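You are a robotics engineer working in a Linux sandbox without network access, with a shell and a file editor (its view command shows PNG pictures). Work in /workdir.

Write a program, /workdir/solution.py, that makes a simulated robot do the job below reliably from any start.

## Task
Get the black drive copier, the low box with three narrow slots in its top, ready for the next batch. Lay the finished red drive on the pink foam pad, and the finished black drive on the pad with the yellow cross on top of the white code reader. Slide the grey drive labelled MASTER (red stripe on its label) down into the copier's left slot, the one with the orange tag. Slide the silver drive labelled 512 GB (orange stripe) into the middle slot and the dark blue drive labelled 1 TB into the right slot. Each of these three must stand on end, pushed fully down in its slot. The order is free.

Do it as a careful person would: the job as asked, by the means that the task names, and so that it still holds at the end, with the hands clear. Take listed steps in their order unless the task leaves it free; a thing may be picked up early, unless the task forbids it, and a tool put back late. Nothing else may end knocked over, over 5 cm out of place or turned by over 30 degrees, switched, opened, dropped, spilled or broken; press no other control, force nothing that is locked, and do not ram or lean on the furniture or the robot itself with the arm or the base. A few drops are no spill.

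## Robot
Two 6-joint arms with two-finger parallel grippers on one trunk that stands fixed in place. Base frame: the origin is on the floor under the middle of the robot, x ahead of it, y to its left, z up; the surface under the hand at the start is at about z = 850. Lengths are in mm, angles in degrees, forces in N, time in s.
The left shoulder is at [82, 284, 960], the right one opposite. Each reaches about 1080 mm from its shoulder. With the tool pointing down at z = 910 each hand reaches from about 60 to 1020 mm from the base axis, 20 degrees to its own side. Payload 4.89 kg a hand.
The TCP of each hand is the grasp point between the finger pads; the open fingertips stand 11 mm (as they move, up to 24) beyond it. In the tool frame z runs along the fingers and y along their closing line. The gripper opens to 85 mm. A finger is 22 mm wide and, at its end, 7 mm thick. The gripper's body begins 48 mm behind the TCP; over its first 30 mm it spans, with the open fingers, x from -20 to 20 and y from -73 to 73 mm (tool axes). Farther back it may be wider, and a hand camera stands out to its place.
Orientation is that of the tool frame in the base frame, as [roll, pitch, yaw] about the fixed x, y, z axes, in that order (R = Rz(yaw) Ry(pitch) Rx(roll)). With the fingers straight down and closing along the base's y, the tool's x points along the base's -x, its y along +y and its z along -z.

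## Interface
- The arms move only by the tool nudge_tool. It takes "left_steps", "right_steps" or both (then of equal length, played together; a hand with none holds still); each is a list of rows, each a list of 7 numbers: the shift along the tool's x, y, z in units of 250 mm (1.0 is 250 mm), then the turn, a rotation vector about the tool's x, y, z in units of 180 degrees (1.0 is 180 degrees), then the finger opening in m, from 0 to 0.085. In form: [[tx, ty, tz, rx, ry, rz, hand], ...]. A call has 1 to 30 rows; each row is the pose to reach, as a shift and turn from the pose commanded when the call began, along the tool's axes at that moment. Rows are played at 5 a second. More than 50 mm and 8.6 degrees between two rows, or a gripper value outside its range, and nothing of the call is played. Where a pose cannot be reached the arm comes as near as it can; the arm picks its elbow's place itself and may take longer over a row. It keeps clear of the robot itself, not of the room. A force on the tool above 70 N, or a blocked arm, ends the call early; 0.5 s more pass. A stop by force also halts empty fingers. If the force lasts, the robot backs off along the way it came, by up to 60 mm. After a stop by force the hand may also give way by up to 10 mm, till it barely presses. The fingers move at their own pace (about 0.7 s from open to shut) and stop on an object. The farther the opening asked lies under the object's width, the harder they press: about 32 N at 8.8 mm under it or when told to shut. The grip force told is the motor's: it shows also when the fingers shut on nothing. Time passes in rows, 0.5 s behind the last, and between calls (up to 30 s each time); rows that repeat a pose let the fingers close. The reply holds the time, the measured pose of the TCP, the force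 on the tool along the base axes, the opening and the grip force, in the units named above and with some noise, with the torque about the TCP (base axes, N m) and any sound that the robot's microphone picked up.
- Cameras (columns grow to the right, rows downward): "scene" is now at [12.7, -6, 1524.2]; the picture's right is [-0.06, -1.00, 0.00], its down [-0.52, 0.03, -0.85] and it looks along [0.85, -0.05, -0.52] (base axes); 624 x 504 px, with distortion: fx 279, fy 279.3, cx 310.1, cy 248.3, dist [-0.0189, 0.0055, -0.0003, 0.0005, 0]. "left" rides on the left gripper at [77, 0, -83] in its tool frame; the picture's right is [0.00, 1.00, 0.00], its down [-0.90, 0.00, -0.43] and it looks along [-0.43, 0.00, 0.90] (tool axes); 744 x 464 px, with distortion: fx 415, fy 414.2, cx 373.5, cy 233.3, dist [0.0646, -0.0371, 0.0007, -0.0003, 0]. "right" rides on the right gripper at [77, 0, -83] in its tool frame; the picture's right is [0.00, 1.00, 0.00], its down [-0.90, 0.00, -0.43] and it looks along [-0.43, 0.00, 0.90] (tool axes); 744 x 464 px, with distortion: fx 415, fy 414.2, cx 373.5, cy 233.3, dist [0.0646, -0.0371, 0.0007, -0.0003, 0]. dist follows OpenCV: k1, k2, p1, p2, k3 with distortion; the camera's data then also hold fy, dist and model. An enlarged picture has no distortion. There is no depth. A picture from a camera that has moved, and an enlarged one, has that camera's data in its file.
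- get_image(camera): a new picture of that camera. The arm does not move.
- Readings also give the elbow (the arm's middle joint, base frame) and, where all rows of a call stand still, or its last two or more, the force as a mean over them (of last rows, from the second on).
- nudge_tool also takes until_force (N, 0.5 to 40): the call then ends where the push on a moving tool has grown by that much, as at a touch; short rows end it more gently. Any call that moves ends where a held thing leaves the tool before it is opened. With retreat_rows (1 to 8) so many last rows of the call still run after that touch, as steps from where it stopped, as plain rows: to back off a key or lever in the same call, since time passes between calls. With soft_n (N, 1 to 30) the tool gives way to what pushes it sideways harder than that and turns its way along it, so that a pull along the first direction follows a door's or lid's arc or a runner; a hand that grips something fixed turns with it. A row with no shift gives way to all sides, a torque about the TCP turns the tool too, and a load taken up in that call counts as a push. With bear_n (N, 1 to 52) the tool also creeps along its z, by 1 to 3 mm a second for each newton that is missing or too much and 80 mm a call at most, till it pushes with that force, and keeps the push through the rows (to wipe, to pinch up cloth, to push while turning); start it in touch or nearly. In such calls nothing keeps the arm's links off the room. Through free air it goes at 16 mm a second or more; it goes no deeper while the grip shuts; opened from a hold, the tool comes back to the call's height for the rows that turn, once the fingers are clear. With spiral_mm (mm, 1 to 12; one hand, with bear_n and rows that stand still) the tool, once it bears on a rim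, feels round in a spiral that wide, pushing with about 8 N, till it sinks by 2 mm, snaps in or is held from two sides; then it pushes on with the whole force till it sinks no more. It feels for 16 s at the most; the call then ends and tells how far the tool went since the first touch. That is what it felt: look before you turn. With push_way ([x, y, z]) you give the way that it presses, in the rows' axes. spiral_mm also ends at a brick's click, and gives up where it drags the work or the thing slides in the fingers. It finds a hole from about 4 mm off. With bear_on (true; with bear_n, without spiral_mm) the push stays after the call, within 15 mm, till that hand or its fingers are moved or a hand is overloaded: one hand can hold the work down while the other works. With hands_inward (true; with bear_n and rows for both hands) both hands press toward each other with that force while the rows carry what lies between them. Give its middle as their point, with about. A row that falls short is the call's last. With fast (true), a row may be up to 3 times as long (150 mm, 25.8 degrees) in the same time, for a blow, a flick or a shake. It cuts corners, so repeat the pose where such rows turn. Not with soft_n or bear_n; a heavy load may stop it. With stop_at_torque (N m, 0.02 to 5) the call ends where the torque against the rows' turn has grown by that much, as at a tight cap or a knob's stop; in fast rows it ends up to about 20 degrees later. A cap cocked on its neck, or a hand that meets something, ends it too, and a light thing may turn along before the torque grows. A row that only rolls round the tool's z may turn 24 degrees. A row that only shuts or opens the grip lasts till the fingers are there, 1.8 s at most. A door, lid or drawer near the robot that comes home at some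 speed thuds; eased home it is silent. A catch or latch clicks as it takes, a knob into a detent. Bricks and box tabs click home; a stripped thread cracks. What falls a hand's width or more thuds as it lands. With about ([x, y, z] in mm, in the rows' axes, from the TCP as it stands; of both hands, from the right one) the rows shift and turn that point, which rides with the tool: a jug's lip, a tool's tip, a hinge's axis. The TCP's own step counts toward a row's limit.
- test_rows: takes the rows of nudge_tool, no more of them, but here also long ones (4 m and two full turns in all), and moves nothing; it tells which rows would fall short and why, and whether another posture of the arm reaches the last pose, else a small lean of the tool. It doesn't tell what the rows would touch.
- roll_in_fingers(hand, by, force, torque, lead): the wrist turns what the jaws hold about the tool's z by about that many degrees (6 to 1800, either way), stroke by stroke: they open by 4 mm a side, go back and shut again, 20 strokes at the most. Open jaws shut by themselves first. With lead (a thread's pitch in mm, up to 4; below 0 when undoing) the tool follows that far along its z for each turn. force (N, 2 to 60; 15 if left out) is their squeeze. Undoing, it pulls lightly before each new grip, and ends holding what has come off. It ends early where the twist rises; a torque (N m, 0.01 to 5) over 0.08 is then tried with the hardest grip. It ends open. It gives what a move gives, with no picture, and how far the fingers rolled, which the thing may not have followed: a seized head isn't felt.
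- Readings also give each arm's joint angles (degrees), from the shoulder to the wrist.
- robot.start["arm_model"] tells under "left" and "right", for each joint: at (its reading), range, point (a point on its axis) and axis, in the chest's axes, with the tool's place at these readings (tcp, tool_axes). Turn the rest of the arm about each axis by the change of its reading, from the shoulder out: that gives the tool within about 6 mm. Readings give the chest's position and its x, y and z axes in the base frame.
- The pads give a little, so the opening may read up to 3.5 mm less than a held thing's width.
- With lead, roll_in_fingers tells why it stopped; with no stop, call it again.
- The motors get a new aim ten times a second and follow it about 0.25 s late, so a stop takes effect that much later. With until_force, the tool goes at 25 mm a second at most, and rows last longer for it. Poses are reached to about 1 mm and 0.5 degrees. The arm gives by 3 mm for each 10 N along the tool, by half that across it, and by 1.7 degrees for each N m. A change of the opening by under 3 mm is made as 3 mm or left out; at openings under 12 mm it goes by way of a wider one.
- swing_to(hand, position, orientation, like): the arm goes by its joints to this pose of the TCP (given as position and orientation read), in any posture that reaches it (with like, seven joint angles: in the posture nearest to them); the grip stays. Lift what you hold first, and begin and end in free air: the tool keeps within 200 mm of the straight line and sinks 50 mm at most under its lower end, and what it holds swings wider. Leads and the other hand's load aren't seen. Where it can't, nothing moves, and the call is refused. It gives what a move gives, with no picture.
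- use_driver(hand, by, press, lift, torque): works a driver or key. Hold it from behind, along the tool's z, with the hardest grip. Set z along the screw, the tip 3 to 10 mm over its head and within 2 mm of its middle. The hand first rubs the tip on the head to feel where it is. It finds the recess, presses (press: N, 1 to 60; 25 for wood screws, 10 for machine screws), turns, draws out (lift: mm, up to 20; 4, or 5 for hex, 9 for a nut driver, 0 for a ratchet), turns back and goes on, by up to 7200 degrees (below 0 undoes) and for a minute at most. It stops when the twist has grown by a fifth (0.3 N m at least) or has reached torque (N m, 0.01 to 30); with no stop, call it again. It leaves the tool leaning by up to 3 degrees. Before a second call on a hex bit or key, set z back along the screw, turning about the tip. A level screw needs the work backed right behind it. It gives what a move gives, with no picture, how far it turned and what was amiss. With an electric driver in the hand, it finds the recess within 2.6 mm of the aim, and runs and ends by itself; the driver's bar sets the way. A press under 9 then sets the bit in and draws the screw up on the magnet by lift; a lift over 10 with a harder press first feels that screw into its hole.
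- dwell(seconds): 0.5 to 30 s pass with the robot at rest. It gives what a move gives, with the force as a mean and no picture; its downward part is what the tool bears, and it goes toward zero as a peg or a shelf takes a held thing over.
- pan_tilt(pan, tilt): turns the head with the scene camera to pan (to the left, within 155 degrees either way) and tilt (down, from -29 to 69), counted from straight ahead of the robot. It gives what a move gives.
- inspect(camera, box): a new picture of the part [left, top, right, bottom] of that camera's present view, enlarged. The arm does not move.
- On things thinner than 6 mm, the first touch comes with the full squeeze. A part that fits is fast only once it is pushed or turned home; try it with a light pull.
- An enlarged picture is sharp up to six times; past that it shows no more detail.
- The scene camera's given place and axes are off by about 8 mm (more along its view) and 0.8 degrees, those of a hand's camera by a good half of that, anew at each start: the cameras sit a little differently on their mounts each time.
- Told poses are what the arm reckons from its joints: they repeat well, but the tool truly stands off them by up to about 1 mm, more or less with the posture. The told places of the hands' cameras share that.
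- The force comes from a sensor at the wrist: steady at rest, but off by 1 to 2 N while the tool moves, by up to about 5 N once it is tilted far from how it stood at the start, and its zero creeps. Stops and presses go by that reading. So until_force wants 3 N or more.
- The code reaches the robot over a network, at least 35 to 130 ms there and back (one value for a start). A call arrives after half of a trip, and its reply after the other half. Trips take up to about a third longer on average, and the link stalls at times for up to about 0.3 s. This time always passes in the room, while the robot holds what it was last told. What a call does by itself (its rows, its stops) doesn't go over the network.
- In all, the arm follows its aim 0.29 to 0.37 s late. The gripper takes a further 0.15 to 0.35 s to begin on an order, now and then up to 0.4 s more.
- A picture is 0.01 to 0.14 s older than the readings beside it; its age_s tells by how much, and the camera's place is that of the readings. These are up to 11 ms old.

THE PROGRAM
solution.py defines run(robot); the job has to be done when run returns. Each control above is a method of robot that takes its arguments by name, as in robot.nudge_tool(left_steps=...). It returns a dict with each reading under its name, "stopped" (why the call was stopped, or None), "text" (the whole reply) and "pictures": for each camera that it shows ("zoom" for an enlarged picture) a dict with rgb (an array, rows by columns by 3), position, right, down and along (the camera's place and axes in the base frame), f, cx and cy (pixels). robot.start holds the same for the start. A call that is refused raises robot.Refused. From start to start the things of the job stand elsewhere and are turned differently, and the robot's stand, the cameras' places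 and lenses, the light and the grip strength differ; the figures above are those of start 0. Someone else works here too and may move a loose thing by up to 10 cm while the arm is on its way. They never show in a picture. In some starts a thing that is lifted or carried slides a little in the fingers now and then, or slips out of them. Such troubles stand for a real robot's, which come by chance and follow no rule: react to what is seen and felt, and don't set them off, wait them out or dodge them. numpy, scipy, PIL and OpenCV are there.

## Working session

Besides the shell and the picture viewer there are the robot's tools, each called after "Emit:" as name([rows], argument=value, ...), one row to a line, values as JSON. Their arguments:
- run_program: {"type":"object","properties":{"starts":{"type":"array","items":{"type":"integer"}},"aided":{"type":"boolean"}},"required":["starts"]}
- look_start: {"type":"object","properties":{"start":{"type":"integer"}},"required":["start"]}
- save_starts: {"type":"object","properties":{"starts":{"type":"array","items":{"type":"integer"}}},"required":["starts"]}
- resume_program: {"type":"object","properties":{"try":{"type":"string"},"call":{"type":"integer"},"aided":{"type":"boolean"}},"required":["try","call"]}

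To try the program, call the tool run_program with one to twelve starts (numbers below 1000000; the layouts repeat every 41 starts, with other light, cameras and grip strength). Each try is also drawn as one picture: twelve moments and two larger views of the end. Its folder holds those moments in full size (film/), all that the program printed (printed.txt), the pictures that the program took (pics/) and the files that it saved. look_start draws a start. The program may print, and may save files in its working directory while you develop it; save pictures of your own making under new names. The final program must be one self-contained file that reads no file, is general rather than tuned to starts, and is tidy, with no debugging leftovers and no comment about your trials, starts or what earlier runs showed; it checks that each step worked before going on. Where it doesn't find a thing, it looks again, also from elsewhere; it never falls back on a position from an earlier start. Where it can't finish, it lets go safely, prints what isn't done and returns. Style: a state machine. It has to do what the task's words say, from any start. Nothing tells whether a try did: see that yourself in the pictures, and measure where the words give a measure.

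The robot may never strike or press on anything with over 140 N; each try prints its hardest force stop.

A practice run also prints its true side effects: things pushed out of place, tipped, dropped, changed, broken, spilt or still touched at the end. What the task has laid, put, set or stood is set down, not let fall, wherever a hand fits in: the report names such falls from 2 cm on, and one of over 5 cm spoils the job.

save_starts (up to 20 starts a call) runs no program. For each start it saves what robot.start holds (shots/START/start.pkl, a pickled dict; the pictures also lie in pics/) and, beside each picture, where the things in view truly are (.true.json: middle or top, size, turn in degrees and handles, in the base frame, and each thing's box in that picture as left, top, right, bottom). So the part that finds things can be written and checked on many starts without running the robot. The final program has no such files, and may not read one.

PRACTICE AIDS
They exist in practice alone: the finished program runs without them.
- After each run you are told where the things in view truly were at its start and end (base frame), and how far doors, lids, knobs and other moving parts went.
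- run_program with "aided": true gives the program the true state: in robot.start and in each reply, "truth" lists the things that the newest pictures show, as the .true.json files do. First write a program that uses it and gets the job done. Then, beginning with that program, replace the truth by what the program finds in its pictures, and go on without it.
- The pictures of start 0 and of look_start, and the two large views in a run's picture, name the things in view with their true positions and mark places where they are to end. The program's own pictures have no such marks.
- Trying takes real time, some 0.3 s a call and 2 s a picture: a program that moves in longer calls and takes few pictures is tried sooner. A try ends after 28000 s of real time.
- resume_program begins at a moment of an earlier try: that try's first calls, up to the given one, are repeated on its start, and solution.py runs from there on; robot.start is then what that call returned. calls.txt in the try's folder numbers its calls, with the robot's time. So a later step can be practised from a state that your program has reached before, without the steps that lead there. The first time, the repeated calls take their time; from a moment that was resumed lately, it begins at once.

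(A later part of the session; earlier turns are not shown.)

View /workdir/view/a.png

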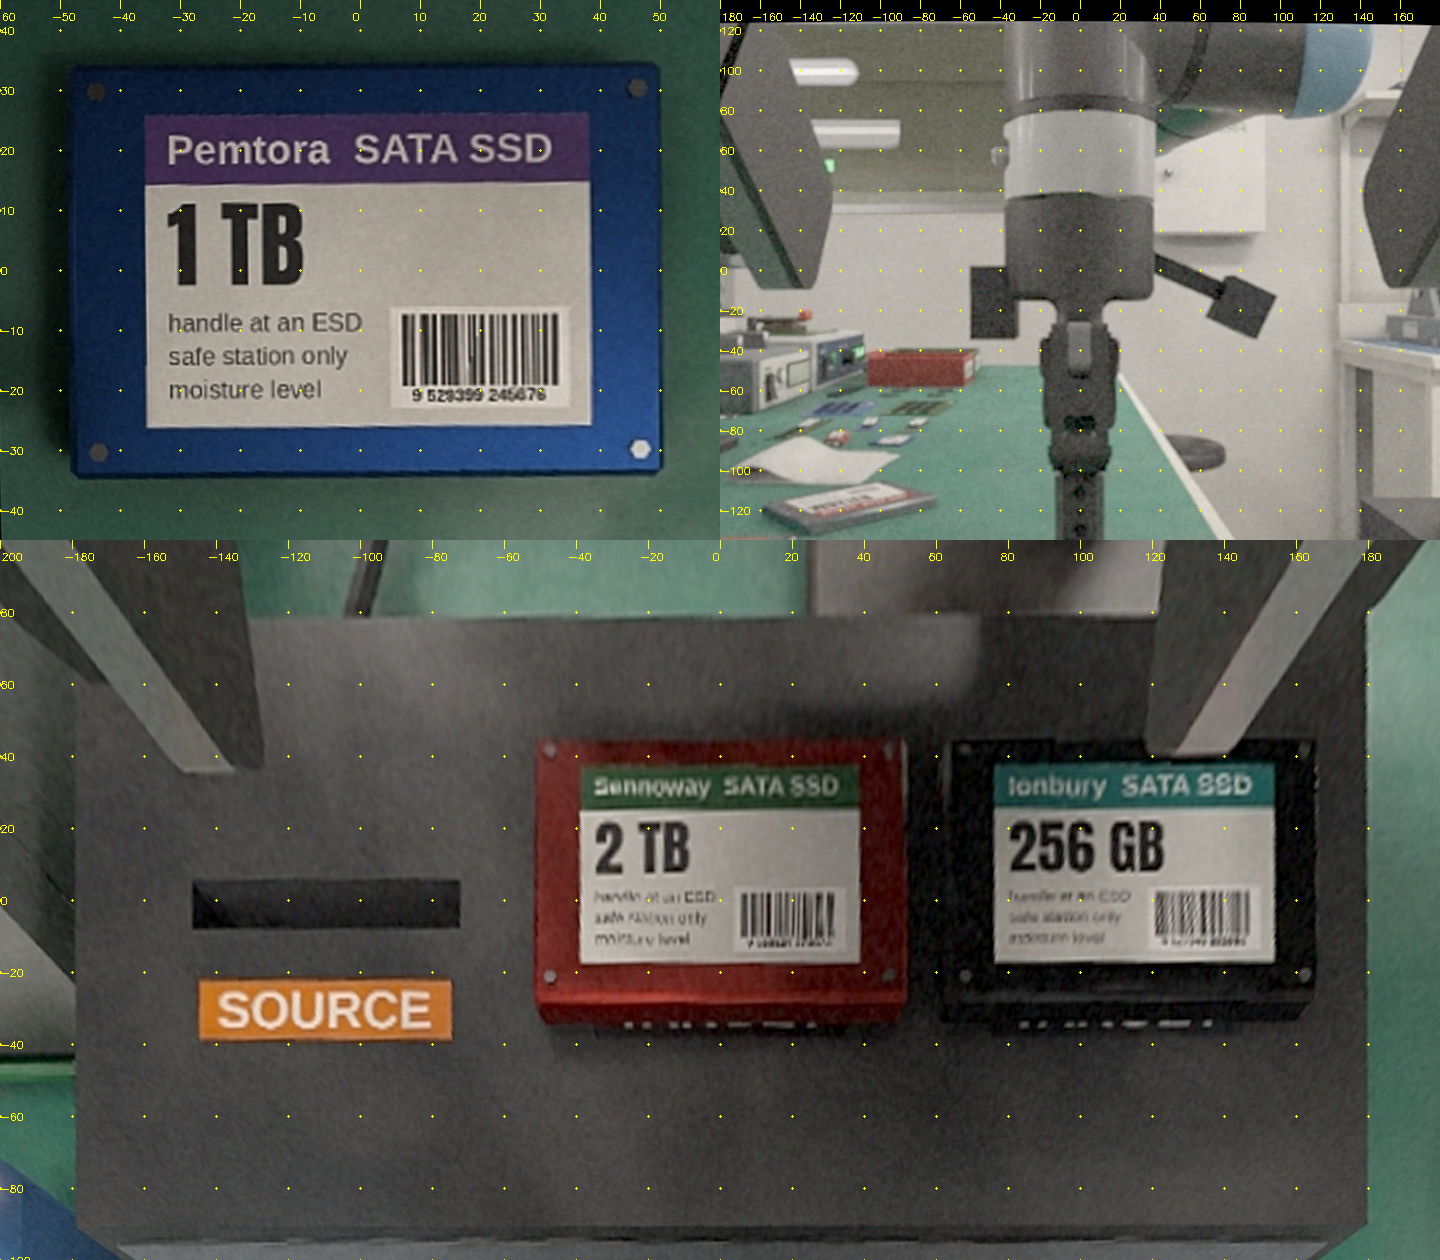

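```bash
cd /workdir; mkdir -p src; cat > src/a_geometry.py <<'E'
"""Get the drive copier ready for the next batch.

The two finished drives are lifted off the copier and laid on their pads. Each new drive
is turned on the bench until its connector faces the robot, taken with the hand leaning
45 degrees, swung upright and slid into its slot. Lengths are in mm, angles in degrees,
and a pose is a 4 x 4 matrix in the base frame unless it is said to be in another.
"""
import itertools
from dataclasses import dataclass

import cv2
import numpy as np
from scipy.optimize import least_squares, minimize
from scipy.spatial.transform import Rotation

BENCH_TOP = 850.0
COPIER_TOP = BENCH_TOP + 80
READER_TOP = BENCH_TOP + 62
DRIVE = np.array([100.0, 70.0, 9.5])    # its x points to the connector, its z out of the label
FOAM = np.array([108.0, 73.0, 25.0])
SLOT_DEPTH = 40.0
SLOT_OFFSET = {"silver": 0.0, "blue": -110.0, "master": 110.0}    # left of the middle slot
FINISHED = ("red", "black")
DRIVES = FINISHED + tuple(SLOT_OFFSET)


# ---------------------------------------------------------------- geometry

inverse = np.linalg.inv
norm = np.linalg.norm


def shift(x=0.0, y=0.0, z=0.0):
    pose = np.eye(4)
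    pose[:3, 3] = x, y, z
    return pose


def turn(axes, angles):
    pose = np.eye(4)
    pose[:3, :3] = Rotation.from_euler(axes, angles, degrees=True).as_matrix()
    return pose


def from_vector(vector):
    """The pose given by a shift followed by a rotation vector."""
    pose = shift(*vector[:3])
    pose[:3, :3] = cv2.Rodrigues(np.radians(vector[3:]))[0]
    return pose


def to_vector(pose):
    return np.r_[pose[:3, 3], Rotation.from_matrix(pose[:3, :3]).as_rotvec(degrees=True)]


def apply(pose, points):
    return np.asarray(points, float) @ pose[:3, :3].T + pose[:3, 3]


def apart(first, second):
    """Distance and angle between two poses."""
    vector = to_vector(inverse(first) @ second)
    return norm(vector[:3]), norm(vector[3:])


def near(first, second, distance, angle):
    return bool(np.all(np.array(apart(first, second)) <= (distance, angle)))


def yaw_of(pose):
    return np.degrees(np.arctan2(pose[1, 0], pose[0, 0]))


def wrap(angle):
    return (angle + 180) % 360 - 180


def corners(pose, size):
    return apply(pose, np.array(list(itertools.product((-0.5, 0.5), repeat=3))) * size)


E
cat > src/b_vision.py <<'E'
# ---------------------------------------------------------------- vision

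def tones(rgb):
    """Log brightness and two log colour ratios: exposure and colour cast only offset them."""
    mix = np.array([[1 / 3, 1 / 3, 1 / 3], [1, -1, 0], [0, 1, -1]], np.float32)
    return np.log(np.asarray(rgb, np.float32) + 15) @ mix.T


class View:
    """An undistorted picture. `mount` corrects the camera pose that the robot tells."""

    def __init__(self, picture, mount):
        self.focal = picture["f"]
        self.lens = np.array([[self.focal, 0, picture["cx"]],
                              [0, picture.get("fy", self.focal), picture["cy"]], [0, 0, 1]])
        self.told = shift(*picture["position"])
        axes = np.column_stack([picture[key] for key in ("right", "down", "along")])
        self.told[:3, :3] = Rotation.from_matrix(axes).as_matrix()
        self.pose = self.told @ mount
        rgb = np.ascontiguousarray(picture["rgb"], np.uint8)
        self.size = rgb.shape[1::-1]
        distortion = np.array(picture.get("dist", np.zeros(5)), float)
        maps = cv2.initUndistortRectifyMap(self.lens, distortion, None, self.lens, self.size,
                                           cv2.CV_32FC1)
        self.rgb = cv2.remap(rgb, *maps, cv2.INTER_CUBIC,
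                             borderMode=cv2.BORDER_REPLICATE).astype(np.float32)
        self.tones = tones(self.rgb)

    def project(self, points):
        pixels = apply(inverse(self.pose), points) @ self.lens.T
        return pixels[..., :2] / np.maximum(pixels[..., 2:], 1.0)

    def shows(self, points):
        pixels = self.project(points)
        return np.all((pixels > 1) & (pixels < np.array(self.size) - 2), axis=-1)

    def sample(self, image, grid):
        return cv2.remap(image, self.project(grid).astype(np.float32), None, cv2.INTER_LINEAR,
                         borderMode=cv2.BORDER_REPLICATE)

    def on_level(self, pixels, height):
        rays = np.c_[pixels, np.ones(len(pixels))] @ inverse(self.lens).T @ self.pose[:3, :3].T
        return self.pose[:3, 3] + rays * (height - self.pose[2, 3]) / rays[:, 2:]

    def pixel_size(self, pose):
        return max(apply(inverse(self.pose), pose[:3, 3])[2], 50.0) / self.focal

    def smoothed(self, pose, cell):
        return cv2.GaussianBlur(self.tones, (0, 0), max(0.3, 0.4 * cell / self.pixel_size(pose)))

    def rectified(self, image, plane, half, cell):
        """The image on the x-y plane of a pose, `half` cells to each side of its origin."""
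        cells = np.array([[cell, 0, -cell * half[0]], [0, cell, -cell * half[1]], [0, 0, 1]])
        warp = self.lens @ (inverse(self.pose) @ plane)[:3, [0, 1, 3]] @ cells
        return cv2.warpPerspective(image, warp, (2 * half[0] + 1, 2 * half[1] + 1),
                                   flags=cv2.INTER_LINEAR | cv2.WARP_INVERSE_MAP,
                                   borderMode=cv2.BORDER_REPLICATE)


class Pattern:
    """The look of a flat face that lies `height` above its thing's origin.

    `patches` are coloured rectangles (x0, x1, y0, y1, rgb), of which the first holds all
    others. `edges` are the lines (x0, y0, x1, y1) that are sharp enough to measure by.
    """

    def __init__(self, patches, edges, height=0.0):
        self.patches, self.height = patches, height
        x0, x1, y0, y1, _ = patches[0]
        self.middle = shift((x0 + x1) / 2, (y0 + y1) / 2, height)
        self.extent = np.array([x1 - x0, y1 - y0]) / 2
        self.templates = {cell: self._draw(cell) for cell in (1, 2)}
        points, ways = [], []
        for edge in edges:
            begin, end = np.c_[np.reshape(edge, (2, 2)), [height] * 2]
            count = max(1, round(norm(end - begin) / 8))
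            points += [begin + (end - begin) * (k + 0.5) / count for k in range(count)]
            ways += [(end - begin) / norm(end - begin)] * count
        self.points, self.ways = np.array(points), np.array(ways)
        self.normals = np.cross(self.ways, [0, 0, 1])

    def colour_at(self, points):
        rgb = np.zeros(points.shape[:-1] + (3,), np.float32) + self.patches[0][4]
        x, y = points[..., 0], points[..., 1]
        for x0, x1, y0, y1, colour in self.patches[1:]:
            rgb[(x >= x0) & (x < x1) & (y >= y0) & (y < y1)] = colour
        return rgb

    def _draw(self, cell):
        half = (self.extent // cell).astype(int)
        fine = [((np.arange(4 * (2 * n + 1)) - 1.5) / 4 - n) * cell for n in half]
        image = tones(self.colour_at(np.dstack(np.meshgrid(*fine)) + self.middle[:2, 3]))
        image = cv2.GaussianBlur(image, (0, 0), 2.0)
        return cv2.resize(image, None, fx=0.25, fy=0.25, interpolation=cv2.INTER_AREA)


def outline(x0, x1, y0, y1):
    return [(x0 + 1, y0, x1 - 1, y0), (x0 + 1, y1, x1 - 1, y1),
            (x0, y0 + 1, x0, y1 - 1), (x1, y0 + 1, x1, y1 - 1)]


PAPER = np.array([190, 186, 180])
STRIPE = {"master": (150, 38, 38), "silver": (200, 108, 42), "blue": (85, 45, 118),
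          "red": (38, 92, 52), "black": (28, 115, 120)}
CASE = {"master": (85, 85, 85), "silver": (115, 115, 113), "blue": (18, 42, 95),
        "red": (115, 24, 22), "black": (20, 20, 20)}
TITLE_END = {"master": 17, "silver": 5, "blue": -11, "red": -8, "black": 8}


def label_pattern(name):
    stripe = np.array(STRIPE[name])
    patches = [(-44, 44, -32, 32, CASE[name]), (-37, 37, -26, 26, PAPER),
               (-37, 37, 14.6, 26, stripe), (-33, 31, 17.8, 22.4, 0.7 * stripe + 0.3 * PAPER),
               (-33, TITLE_END[name], -2.5, 11, 0.38 * PAPER),
               (-33, -3, -21, -7, 0.82 * PAPER), (6, 32, -21, -7.5, 0.52 * PAPER)]
    edges = outline(-37, 37, -26, 14.6) + outline(-37, 37, 14.6, 26)[1:]
    return Pattern(patches, edges, DRIVE[2] / 2)


LABELS = {name: label_pattern(name) for name in DRIVES}
HOUSING, HOLLOW, ORANGE, YELLOW = (62, 60, 62), (24, 24, 24), (205, 110, 45), (185, 145, 35)
MOUTH, TAG = (-6.75, 6.75, -37.4, 37.4), (-38.2, -21.8, -35, 35)
SLOT = Pattern([(-14, 14, -48, 48, HOUSING), (*MOUTH, HOLLOW)], outline(*MOUTH))
TAGGED_SLOT = Pattern([(-70, 30, -52, 56, HOUSING), (*MOUTH, HOLLOW), (*TAG, ORANGE),
                       (-35, -25, -29, 29, (210, 150, 105))], outline(*MOUTH) + outline(*TAG))
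CROSS = Pattern([(-66, 66, -92, 92, PAPER), (-60, 60, -85, 85, HOUSING),
                 (-35, 35, -5, 5, YELLOW), (-5, 5, -35, 35, YELLOW)], outline(-60, 60, -85, 85))

# How far a pose may be off its guess: along x, y, z, then about them.
LEVEL = (30, 30, 1.0, 0.3, 0.3, 20)
LOOSE = (30, 30, 15, 8, 8, 20)


@dataclass
class Sighting:
    """A pattern found in one picture, with the camera's rays to its edges."""
    pattern: Pattern
    told: np.ndarray
    pose: np.ndarray
    rays: np.ndarray = None
    weights: np.ndarray = None
    likeness: float = 0.0
    support: float = 0.0

    def misfit(self, camera, pose):
        """How far, in weighted pixels, each ray passes from its edge."""
        seen = inverse(camera) @ pose
        planes = np.cross(apply(seen, self.pattern.points), self.pattern.ways @ seen[:3, :3].T)
        return self.weights * np.sum(planes * self.rays, axis=1) / norm(planes, axis=1)


def tempered(errors, scale):
    """Residuals whose squares add up to a loss that outliers hardly sway."""
    return np.sign(errors) * np.sqrt(np.log1p((errors / scale) ** 2))


def matches(view, pattern, guess, reach, angles, cell):
    """The best fit of the template at each angle in the guess's plane, best first."""
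    template = pattern.templates[cell]
    span = int(reach / cell)
    half = template.shape[1] // 2 + span, template.shape[0] // 2 + span
    image = view.smoothed(guess, cell)
    found = []
    for angle in angles:
        pose = guess @ turn("z", angle)
        patch = view.rectified(image, pose @ pattern.middle, half, cell)
        scores = cv2.matchTemplate(patch, template, cv2.TM_CCOEFF_NORMED)
        inside = view.rectified(np.pad(np.ones(np.array(image.shape[:2]) - 2, np.uint8), 1),
                                pose @ pattern.middle, (span, span), cell)
        _, score, _, spot = cv2.minMaxLoc(scores * inside)
        found.append((score, pose @ shift(*(np.array(spot) - span) * cell)))
    return sorted(found, key=lambda match: -match[0])


def trace_edges(view, sighting, reach, final):
    """Find each piece of edge within `reach` of where the sighting's pose puts it."""
    pattern = sighting.pattern
    across = np.linspace(-1.5 * reach, 1.5 * reach, 37)
    lines = pattern.points[:, None] + across[:, None] * pattern.normals[:, None]
    sides = [pattern.colour_at(pattern.points + side * pattern.normals) for side in (1, -1)]
    image, change = ((view.rgb, sides[0] - sides[1]) if final
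                     else (view.tones, tones(sides[0]) - tones(sides[1])))
    profiles = np.mean([view.sample(image, apply(sighting.pose, lines + s * pattern.ways[:, None]))
                        for s in np.linspace(-3.5, 3.5, 15)], axis=0)
    signal = np.einsum("nkc,nc->nk", profiles, change / np.sum(change ** 2, axis=1)[:, None])
    slope = np.abs(np.gradient(cv2.GaussianBlur(signal, (13, 1), 2.0), axis=1))
    peak = 6 + np.argmax((slope * np.exp(-0.3 * (across / reach) ** 2))[:, 6:-6], axis=1)
    before, at, after = (slope[np.arange(len(peak)), peak + k] for k in (-1, 0, 1))
    fraction = np.clip((after - before) / np.maximum(2 * (2 * at - before - after), 1e-9), -2, 2)
    offset = across[peak] + fraction * (across[1] - across[0])
    spots = apply(sighting.pose, pattern.points + offset[:, None] * pattern.normals)
    rays = apply(inverse(view.pose), spots)
    sighting.rays = view.focal * rays / norm(rays, axis=1)[:, None]
    sighting.weights = np.minimum(at / 0.025, 1) * view.shows(spots) * (np.abs(offset) < reach)


def refine(view, pattern, pose, freedom):
    """Fit the pose to the pattern's edges and rate the result."""
    sighting = Sighting(pattern, view.told, pose)
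    pixel = view.pixel_size(pose)
    change = np.zeros(6)
    for reach, final in ((3.5, False), (2.0, False), (1.0, True), (1.0, True)):
        trace_edges(view, sighting, max(reach, 2 * pixel), final)
        scale = 0.4 if final else max(0.6, 0.3 * reach / pixel)
        change = least_squares(
            lambda v: np.r_[tempered(sighting.misfit(view.pose, pose @ from_vector(v)), scale),
                            v / freedom], change, method="lm", max_nfev=100).x
        sighting.pose = pose @ from_vector(change)
    errors = np.abs(sighting.misfit(view.pose, sighting.pose))
    sighting.support = np.mean((sighting.weights > 0.3) & (errors < sighting.weights))
    sighting.likeness = matches(view, pattern, sighting.pose, 0, [0], 2)[0][0]
    return sighting


def sightings(view, pattern, guess, reach, swing, freedom):
    """Yield the likeliest places of a pattern within `reach` and `swing` of a guess."""
    tried = []
    angles = np.arange(-(swing // 10) * 10, min(swing + 1, 180), 10)
    for score, pose in matches(view, pattern, guess, reach, angles, 2):
        if score < 0.4 or len(tried) == 3:
            return
        if not any(near(pose, other, 25, 45) for other in tried):
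            tried.append(pose)
            pose = matches(view, pattern, pose, 4, range(-6, 7, 2), 1)[0][1]
            yield refine(view, pattern, pose, freedom)


def find(view, pattern, guess, reach, swing, freedom=LEVEL):
    return next((seen for seen in sightings(view, pattern, guess, reach, swing, freedom)
                 if seen.likeness > 0.6 and seen.support > 0.5), None)


def stripe_owner(view, pose):
    """The drive whose stripe has the colour seen on the label at this pose."""
    def tone(y):
        line = [[(x, y, DRIVE[2] / 2) for x in range(-33, 34, 2)]]
        return np.median(view.sample(view.tones, apply(pose, line))[0], axis=0)

    def hue(change):
        return np.degrees(np.arctan2(change[2], change[1]))

    seen = hue((tone(17) + tone(20) + tone(23)) / 3 - (tone(-5) + tone(-12)) / 2)
    return min(DRIVES, key=lambda name: abs(wrap(hue(tones(STRIPE[name]) - tones(PAPER)) - seen)))


def find_label(view, name, guess, reach, swing=180, freedom=LOOSE):
    return next((seen for seen in sightings(view, LABELS[name], guess, reach, swing, freedom)
                 if seen.likeness > 0.62 and seen.support > 0.5
                 and stripe_owner(view, seen.pose) == name), None)


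E
cat > dev/t_shots.py <<'E'
import sys,os,json,pickle,time
exec(open('src/a_geometry.py').read()+open('src/b_vision.py').read())
res={}
for s in sorted(map(int,os.listdir('shots'))):
    d=pickle.load(open(f'shots/{s}/start.pkl','rb'))
    T=[t for t in json.load(open(f'shots/{s}/pics/000_scene.true.json'))['things'] if t['name']=='solid-state drive']
    if len(T)<5: continue
    T.sort(key=lambda t:(t['centre'][2],t['centre'][1]))
    for cam in ('left','right','scene'):
        v=View(d['pictures'][cam],np.eye(4))
        for n,t in zip(('blue','silver','master','black','red'),T):
            P=shift(*t['centre'])@turn('z',t['yaw'])
            c=corners(P,DRIVE*[.8,.8,1])
            if not v.shows(c).all() or (cam!='scene' and v.project(c)[:,1].max()>300): continue
            t0=time.time(); g=find_label(v,n,shift(*t['centre']),120); dt=time.time()-t0
            if g is None:
                print(s,cam,n,'MISS',[(round(x.likeness,2),round(x.support,2),stripe_owner(v,x.pose),np.round(apart(x.pose,P))) for x in sightings(v,LABELS[n],shift(*t['centre']),120,180,LOOSE)]); continue
            e=np.r_[g.pose[:3,3]-P[:3,3],to_vector(inverse(P)@g.pose)[3:]]
            res.setdefault((cam=='scene',n),[]).append((np.r_[e,g.likeness,g.support,dt],v.rectified(v.rgb,g.pose@shift(0,0,4.75),(165,120),1/3)))
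np.set_printoptions(precision=2,suppress=True,linewidth=150)
ims=[]
for k,r in sorted(res.items()):
    a=np.array([x[0] for x in r]); print(k,len(r),'rms',np.sqrt((a[:,:6]**2).mean(0)),'min',a[:,6:8].min(0),'mean',a[:,6:].mean(0))
    m=np.mean([x[1] for x in r],0); ims.append(m[::-1,:,::-1])
    f=lambda x0,x1,y0,y1:m[120+int(y0*3):120+int(y1*3),165+x0*3:165+x1*3].mean((0,1))
    w=f(22,33,0,10)/PAPER
    if not k[0]: print('   stripe',f(-30,30,24,25)/w,'mid',f(-30,30,18,22)/w,'case',f(40,46,-20,20)/w,'title',f(-32,-12,-2,10)/w,'small',f(-32,-5,-20,-8)/w,'bar',f(8,30,-19,-9)/w)
while len(ims)%4: ims.append(ims[0]*0)
cv2.imwrite('view/a.png',np.vstack([np.hstack(ims[i:i+4]) for i in range(0,len(ims),4)]))
E
python3 dev/t_shots.py
```

```text
5 scene red MISS [(0.82, np.float64(0.74), 'silver', array([19.,  1.])), (0.68, np.float64(0.79), 'master', array([ 23., 179.])), (0.46, np.float64(0.38), 'master', array([15., 92.]))]
11 scene red MISS [(0.74, np.float64(0.85), 'silver', array([17.,  3.])), (0.59, np.float64(0.72), 'master', array([ 12., 178.])), (0.47, np.float64(0.41), 'silver', array([39., 88.]))]
14 scene red MISS [(0.79, np.float64(0.77), 'silver', array([12.,  4.])), (0.67, np.float64(0.85), 'master', array([ 13., 178.])), (0.43, np.float64(0.49), 'master', array([41., 94.]))]
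15 scene red MISS [(0.79, np.float64(0.77), 'silver', array([10.,  2.])), (0.67, np.float64(0.92), 'master', array([ 13., 179.])), (0.42, np.float64(0.33), 'blue', array([21., 92.]))]
16 scene red MISS [(0.79, np.float64(0.9), 'silver', array([10.,  2.])), (0.56, np.float64(0.9), 'master', array([ 14., 179.])), (0.44, np.float64(0.33), 'master', array([ 6., 90.]))]
18 scene red MISS [(0.79, np.float64(0.85), 'silver', array([17.,  3.])), (0.59, np.float64(0.77), 'master', array([ 20., 178.])), (0.44, np.float64(0.41), 'master', array([30., 86.]))]
19 scene red MISS [(0.75, np.float64(0.82), 'silver', array([20.,  2.])), (0.55, np.float64(0.82), 'master', array([ 21., 180.])), (0.5, np.float64(0.51), 'master', array([54., 90.]))]
21 scene red MISS [(0.73, np.float64(0.77), 'silver', array([22.,  2.])), (0.61, np.float64(0.79), 'master', array([ 29., 180.])), (0.44, np.float64(0.36), 'master', array([27., 72.]))]
22 scene black MISS [(0.78, np.float64(0.92), 'red', array([111.,   5.])), (0.6, np.float64(0.69), 'master', array([ 28., 179.])), (0.66, np.float64(0.85), 'master', array([111., 179.]))]
26 scene red MISS [(0.82, np.float64(0.77), 'silver', array([10.,  2.])), (0.67, np.float64(0.9), 'master', array([ 12., 180.])), (0.48, np.float64(0.46), 'silver', array([ 4., 42.]))]
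(False, 'blue') 43 rms [3.58 4.1  6.77 0.46 0.31 0.42] min [0.89 0.95] mean [0.94 1.   0.17]
   stripe [67.86 52.26 94.98] mid [124.28 109.65 136.39] case [18.51 41.34 78.63] title [117.71 115.22 112.51] small [174.95 171.58 166.65] bar [121.92 119.28 117.54]
(False, 'master') 22 rms [3.49 3.85 5.14 0.63 0.63 0.46] min [0.81 1.  ] mean [0.87 1.   0.17]
   stripe [116.46  46.83  43.82] mid [156.94 101.57  96.8 ] case [63.5  65.09 66.37] title [89.41 87.5  86.04] small [171.82 168.2  163.21] bar [128.6  125.94 123.96]
(False, 'silver') 29 rms [3.2  3.37 5.68 0.47 0.42 0.42] min [0.75 0.85] mean [0.84 0.99 0.17]
   stripe [168.67  89.26  44.7 ] mid [194.05 133.84  97.54] case [93.29 94.59 94.04] title [108.9  105.96 103.47] small [168.16 163.79 158.57] bar [118.18 115.51 113.75]
(True, 'black') 27 rms [14.18  9.21 11.72  1.53  1.04  1.04] min [0.83 0.9 ] mean [0.87 0.96 0.17]
(True, 'blue') 28 rms [11.08  9.29  5.94  1.29  1.87  0.91] min [0.81 0.87] mean [0.86 0.98 0.17]
(True, 'master') 28 rms [10.74 10.43 10.31  2.74  0.79  0.69] min [0.71 0.9 ] mean [0.77 0.98 0.18]
(True, 'red') 19 rms [12.89  9.63  7.97  1.36  1.03  0.88] min [0.76 0.77] mean [0.8  0.85 0.16]
(True, 'silver') 28 rms [8.74 9.65 8.25 1.74 0.94 0.56] min [0.63 0.9 ] mean [0.71 0.95 0.17][ WARN:0@45.586] global loadsave.cpp:1063 imwrite_ Unsupported depth image for selected encoder is fallbacked to CV_8U.
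```

View /workdir/view/a.png

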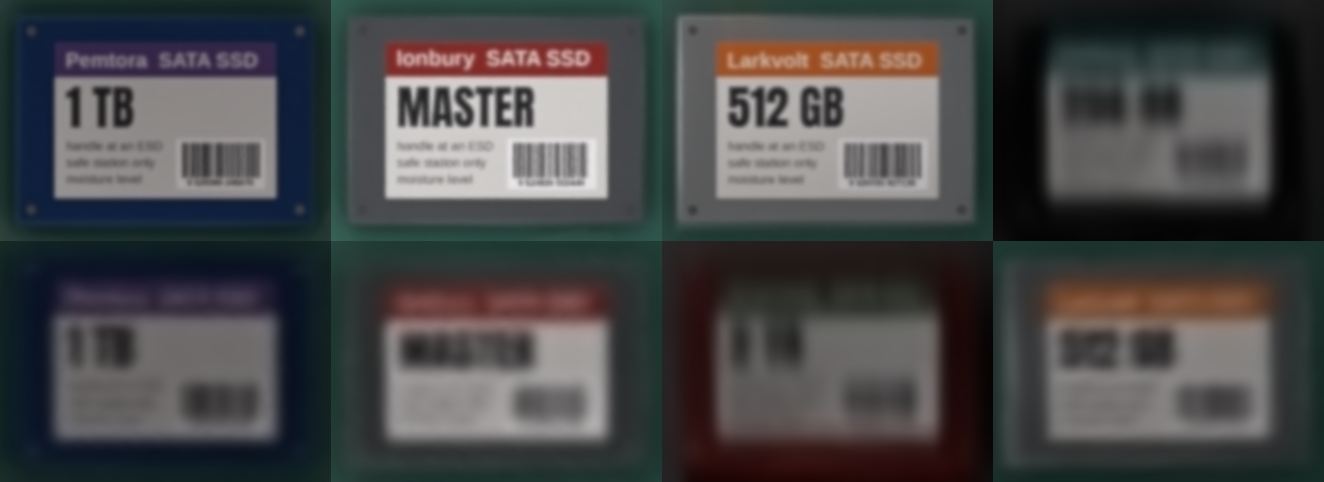

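```bash
cd /workdir; python3 - <<'E'
s=open('src/b_vision.py').read()
a=s.index('STRIPE = {'); b=s.index('def label_pattern')
s=s[:a]+'''STRIPE = {"master": (125, 42, 40), "silver": (175, 90, 42), "blue": (72, 48, 102),
          "red": (38, 85, 50), "black": (28, 105, 110)}
CASE = {"master": (70, 70, 70), "silver": (105, 105, 104), "blue": (18, 42, 85),
        "red": (105, 24, 22), "black": (20, 20, 20)}
TITLE_END = {"master": 13, "silver": 5, "blue": -10, "red": -8, "black": 8}


'''+s[b:]
s=s.replace("0.7 * stripe + 0.3 * PAPER","0.6 * stripe + 0.4 * PAPER").replace("0.38 * PAPER","0.42 * PAPER").replace("0.82 * PAPER","0.88 * PAPER").replace("0.52 * PAPER","0.6 * PAPER")
a=s.index('def stripe_owner'); b=s.index('def find_label')
s=s[:a]+'''def owner(view, pose):
    """The drive that has the stripe and case colours seen at this pose."""
    def tint(*rows):
        grid = [[(x, y, DRIVE[2] / 2) for x in range(-33, 34, 2)] for y in rows]
        return np.median(view.sample(view.tones, apply(pose, grid)), axis=(0, 1))[1:]

    def agreement(name):
        known = (tones([STRIPE[name], CASE[name]]) - tones(PAPER))[:, 1:] * weights
        return np.sum(known * seen) / norm(known)

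    weights = np.array([[1.0], [0.6]])
    seen = (np.array([tint(17, 20, 23.5), tint(-29, -31)]) - tint(-5, -12, -23)) * weights
    return max(DRIVES, key=agreement)


'''+s[b:]
s=s.replace('stripe_owner','owner')
open('src/b_vision.py','w').write(s)
t=open('dev/t_shots.py').read().replace('stripe_owner','owner').replace("('left','right','scene')","('left','right')")
t=t[:t.index('ims=[]')]+'''
for k,r in sorted(res.items()):
    a=np.array([x[0] for x in r]); print(k,len(r),'mean',a.mean(0),'min',a[:,6:8].min(0))
    m=np.mean([x[1] for x in r],0); g=cv2.GaussianBlur(m[...,0],(0,0),2)-cv2.GaussianBlur(m[...,0],(0,0),3.5); pts=[]
    for sx,sy in itertools.product((-1,1),repeat=2):
        w=g[120+sy*90-5:120+sy*90+6,165+sx*135-5:165+sx*135+6]*(1 if k[1]=='blue' else -1); w=np.maximum(w-.5*w.max(),0)
        pts.append([sx*45+(w.sum(0)@np.arange(-5,6))/w.sum()/3,sy*30+(w.sum(1)@np.arange(-5,6))/w.sum()/3])
    pts=np.array(pts); z=pts[:,0]+1j*pts[:,1]; z0=np.array([45*a+30j*b for a,b in itertools.product((-1,1),repeat=2)]); q=((z-z.mean())/z0).mean()
    print('   screws',pts.tolist().__len__(),'centre',pts.mean(0),'scale',abs(q).round(4),'rot',np.degrees(np.angle(q)).round(2))
'''
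open('dev/t_skew.py','w').write(t)
E
python3 dev/t_skew.py
```

```text
(False, 'blue') 43 mean [-0.7  -1.11  4.5   0.09 -0.01  0.05  0.96  1.    0.19] min [0.92 0.95]
   screws 4 centre [0.02 0.01] scale 0.9933 rot -0.01
(False, 'master') 22 mean [-0.58 -0.89  2.3  -0.07 -0.19  0.06  0.95  1.    0.19] min [0.93 1.  ]
   screws 4 centre [-0.03 -0.07] scale 0.9892 rot -0.1
(False, 'silver') 29 mean [-0.73 -0.61  2.33 -0.11  0.05  0.04  0.89  0.99  0.19] min [0.77 0.85]
   screws 4 centre [-0.11  0.07] scale 0.996 rot -0.03
```

```bash
cd /workdir; python3 - <<'E'
s=open('src/b_vision.py').read()
s=s.replace('''class View:''','''def light(rgb):
    """Roughly linear light, in which a blurred edge keeps its place."""
    return (np.asarray(rgb, np.float32) / 255) ** GAMMA


class View:''')
s=s.replace('''        self.rgb = cv2.remap(rgb, *maps, cv2.INTER_CUBIC,
                             borderMode=cv2.BORDER_REPLICATE).astype(np.float32)
        self.tones = tones(self.rgb)
''','''        self.rgb = cv2.remap(rgb, *maps, cv2.INTER_CUBIC, borderMode=cv2.BORDER_REPLICATE)
        self.tones, self.light = tones(self.rgb), light(self.rgb)
''')
a=s.index("    image, change = ((view.rgb"); b=s.index("    slope = np.abs")
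s=s[:a]+'''    image, convert = (view.light, light) if final else (view.tones, tones)
    change = convert(sides[0]) - convert(sides[1])
    profiles = np.mean([view.sample(image, apply(sighting.pose, lines + s * pattern.ways[:, None]))
                        for s in np.linspace(-3.5, 3.5, 15)], axis=0)
    signal = np.einsum("nkc,nc->nk", profiles, change / np.sum(change ** 2, axis=1)[:, None])
    if final:
        signal *= (light(sides).mean(axis=(0, 2)) / (profiles.mean(axis=(1, 2)) + 1e-3))[:, None]
'''+s[b:]
open('src/b_vision.py','w').write(s)
E
sed -i 's/^res={}/res={}; GAMMA=float(sys.argv[1])/' dev/t_skew.py; (python3 dev/t_skew.py 1.6 > /tmp/o1 &) ; python3 dev/t_skew.py 2.2; sleep 2; cat /tmp/o1
```

```text
(False, 'blue') 43 mean [ 0.74 -0.78  0.69  0.11 -0.02  0.08  0.95  0.94  0.18] min [0.91 0.79]
   screws 4 centre [0.04 0.02] scale 1.0026 rot -0.0
(False, 'master') 22 mean [ 0.43 -0.53 -0.22  0.29  0.21  0.08  0.95  0.93  0.19] min [0.93 0.82]
   screws 4 centre [-0.06 -0.12] scale 0.9927 rot -0.06
(False, 'silver') 29 mean [-0.17 -0.49  0.98  0.07  0.14  0.02  0.89  0.99  0.18] min [0.77 0.82]
   screws 4 centre [-0.08  0.06] scale 0.9991 rot -0.03
(False, 'blue') 43 mean [ 0.14 -0.91  2.27  0.09 -0.02  0.07  0.96  0.97  0.18] min [0.92 0.85]
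   screws 4 centre [0.03 0.01] scale 0.9989 rot -0.01
(False, 'master') 22 mean [-0.24 -0.76  1.48  0.33 -0.07  0.07  0.95  1.    0.18] min [0.93 0.97]
   screws 4 centre [-0.04 -0.14] scale 0.9901 rot -0.1
(False, 'silver') 29 mean [-0.54 -0.49  1.88  0.02  0.14  0.02  0.89  0.99  0.18] min [0.77 0.87]
   screws 4 centre [-0.09  0.06] scale 0.9972 rot -0.03
```

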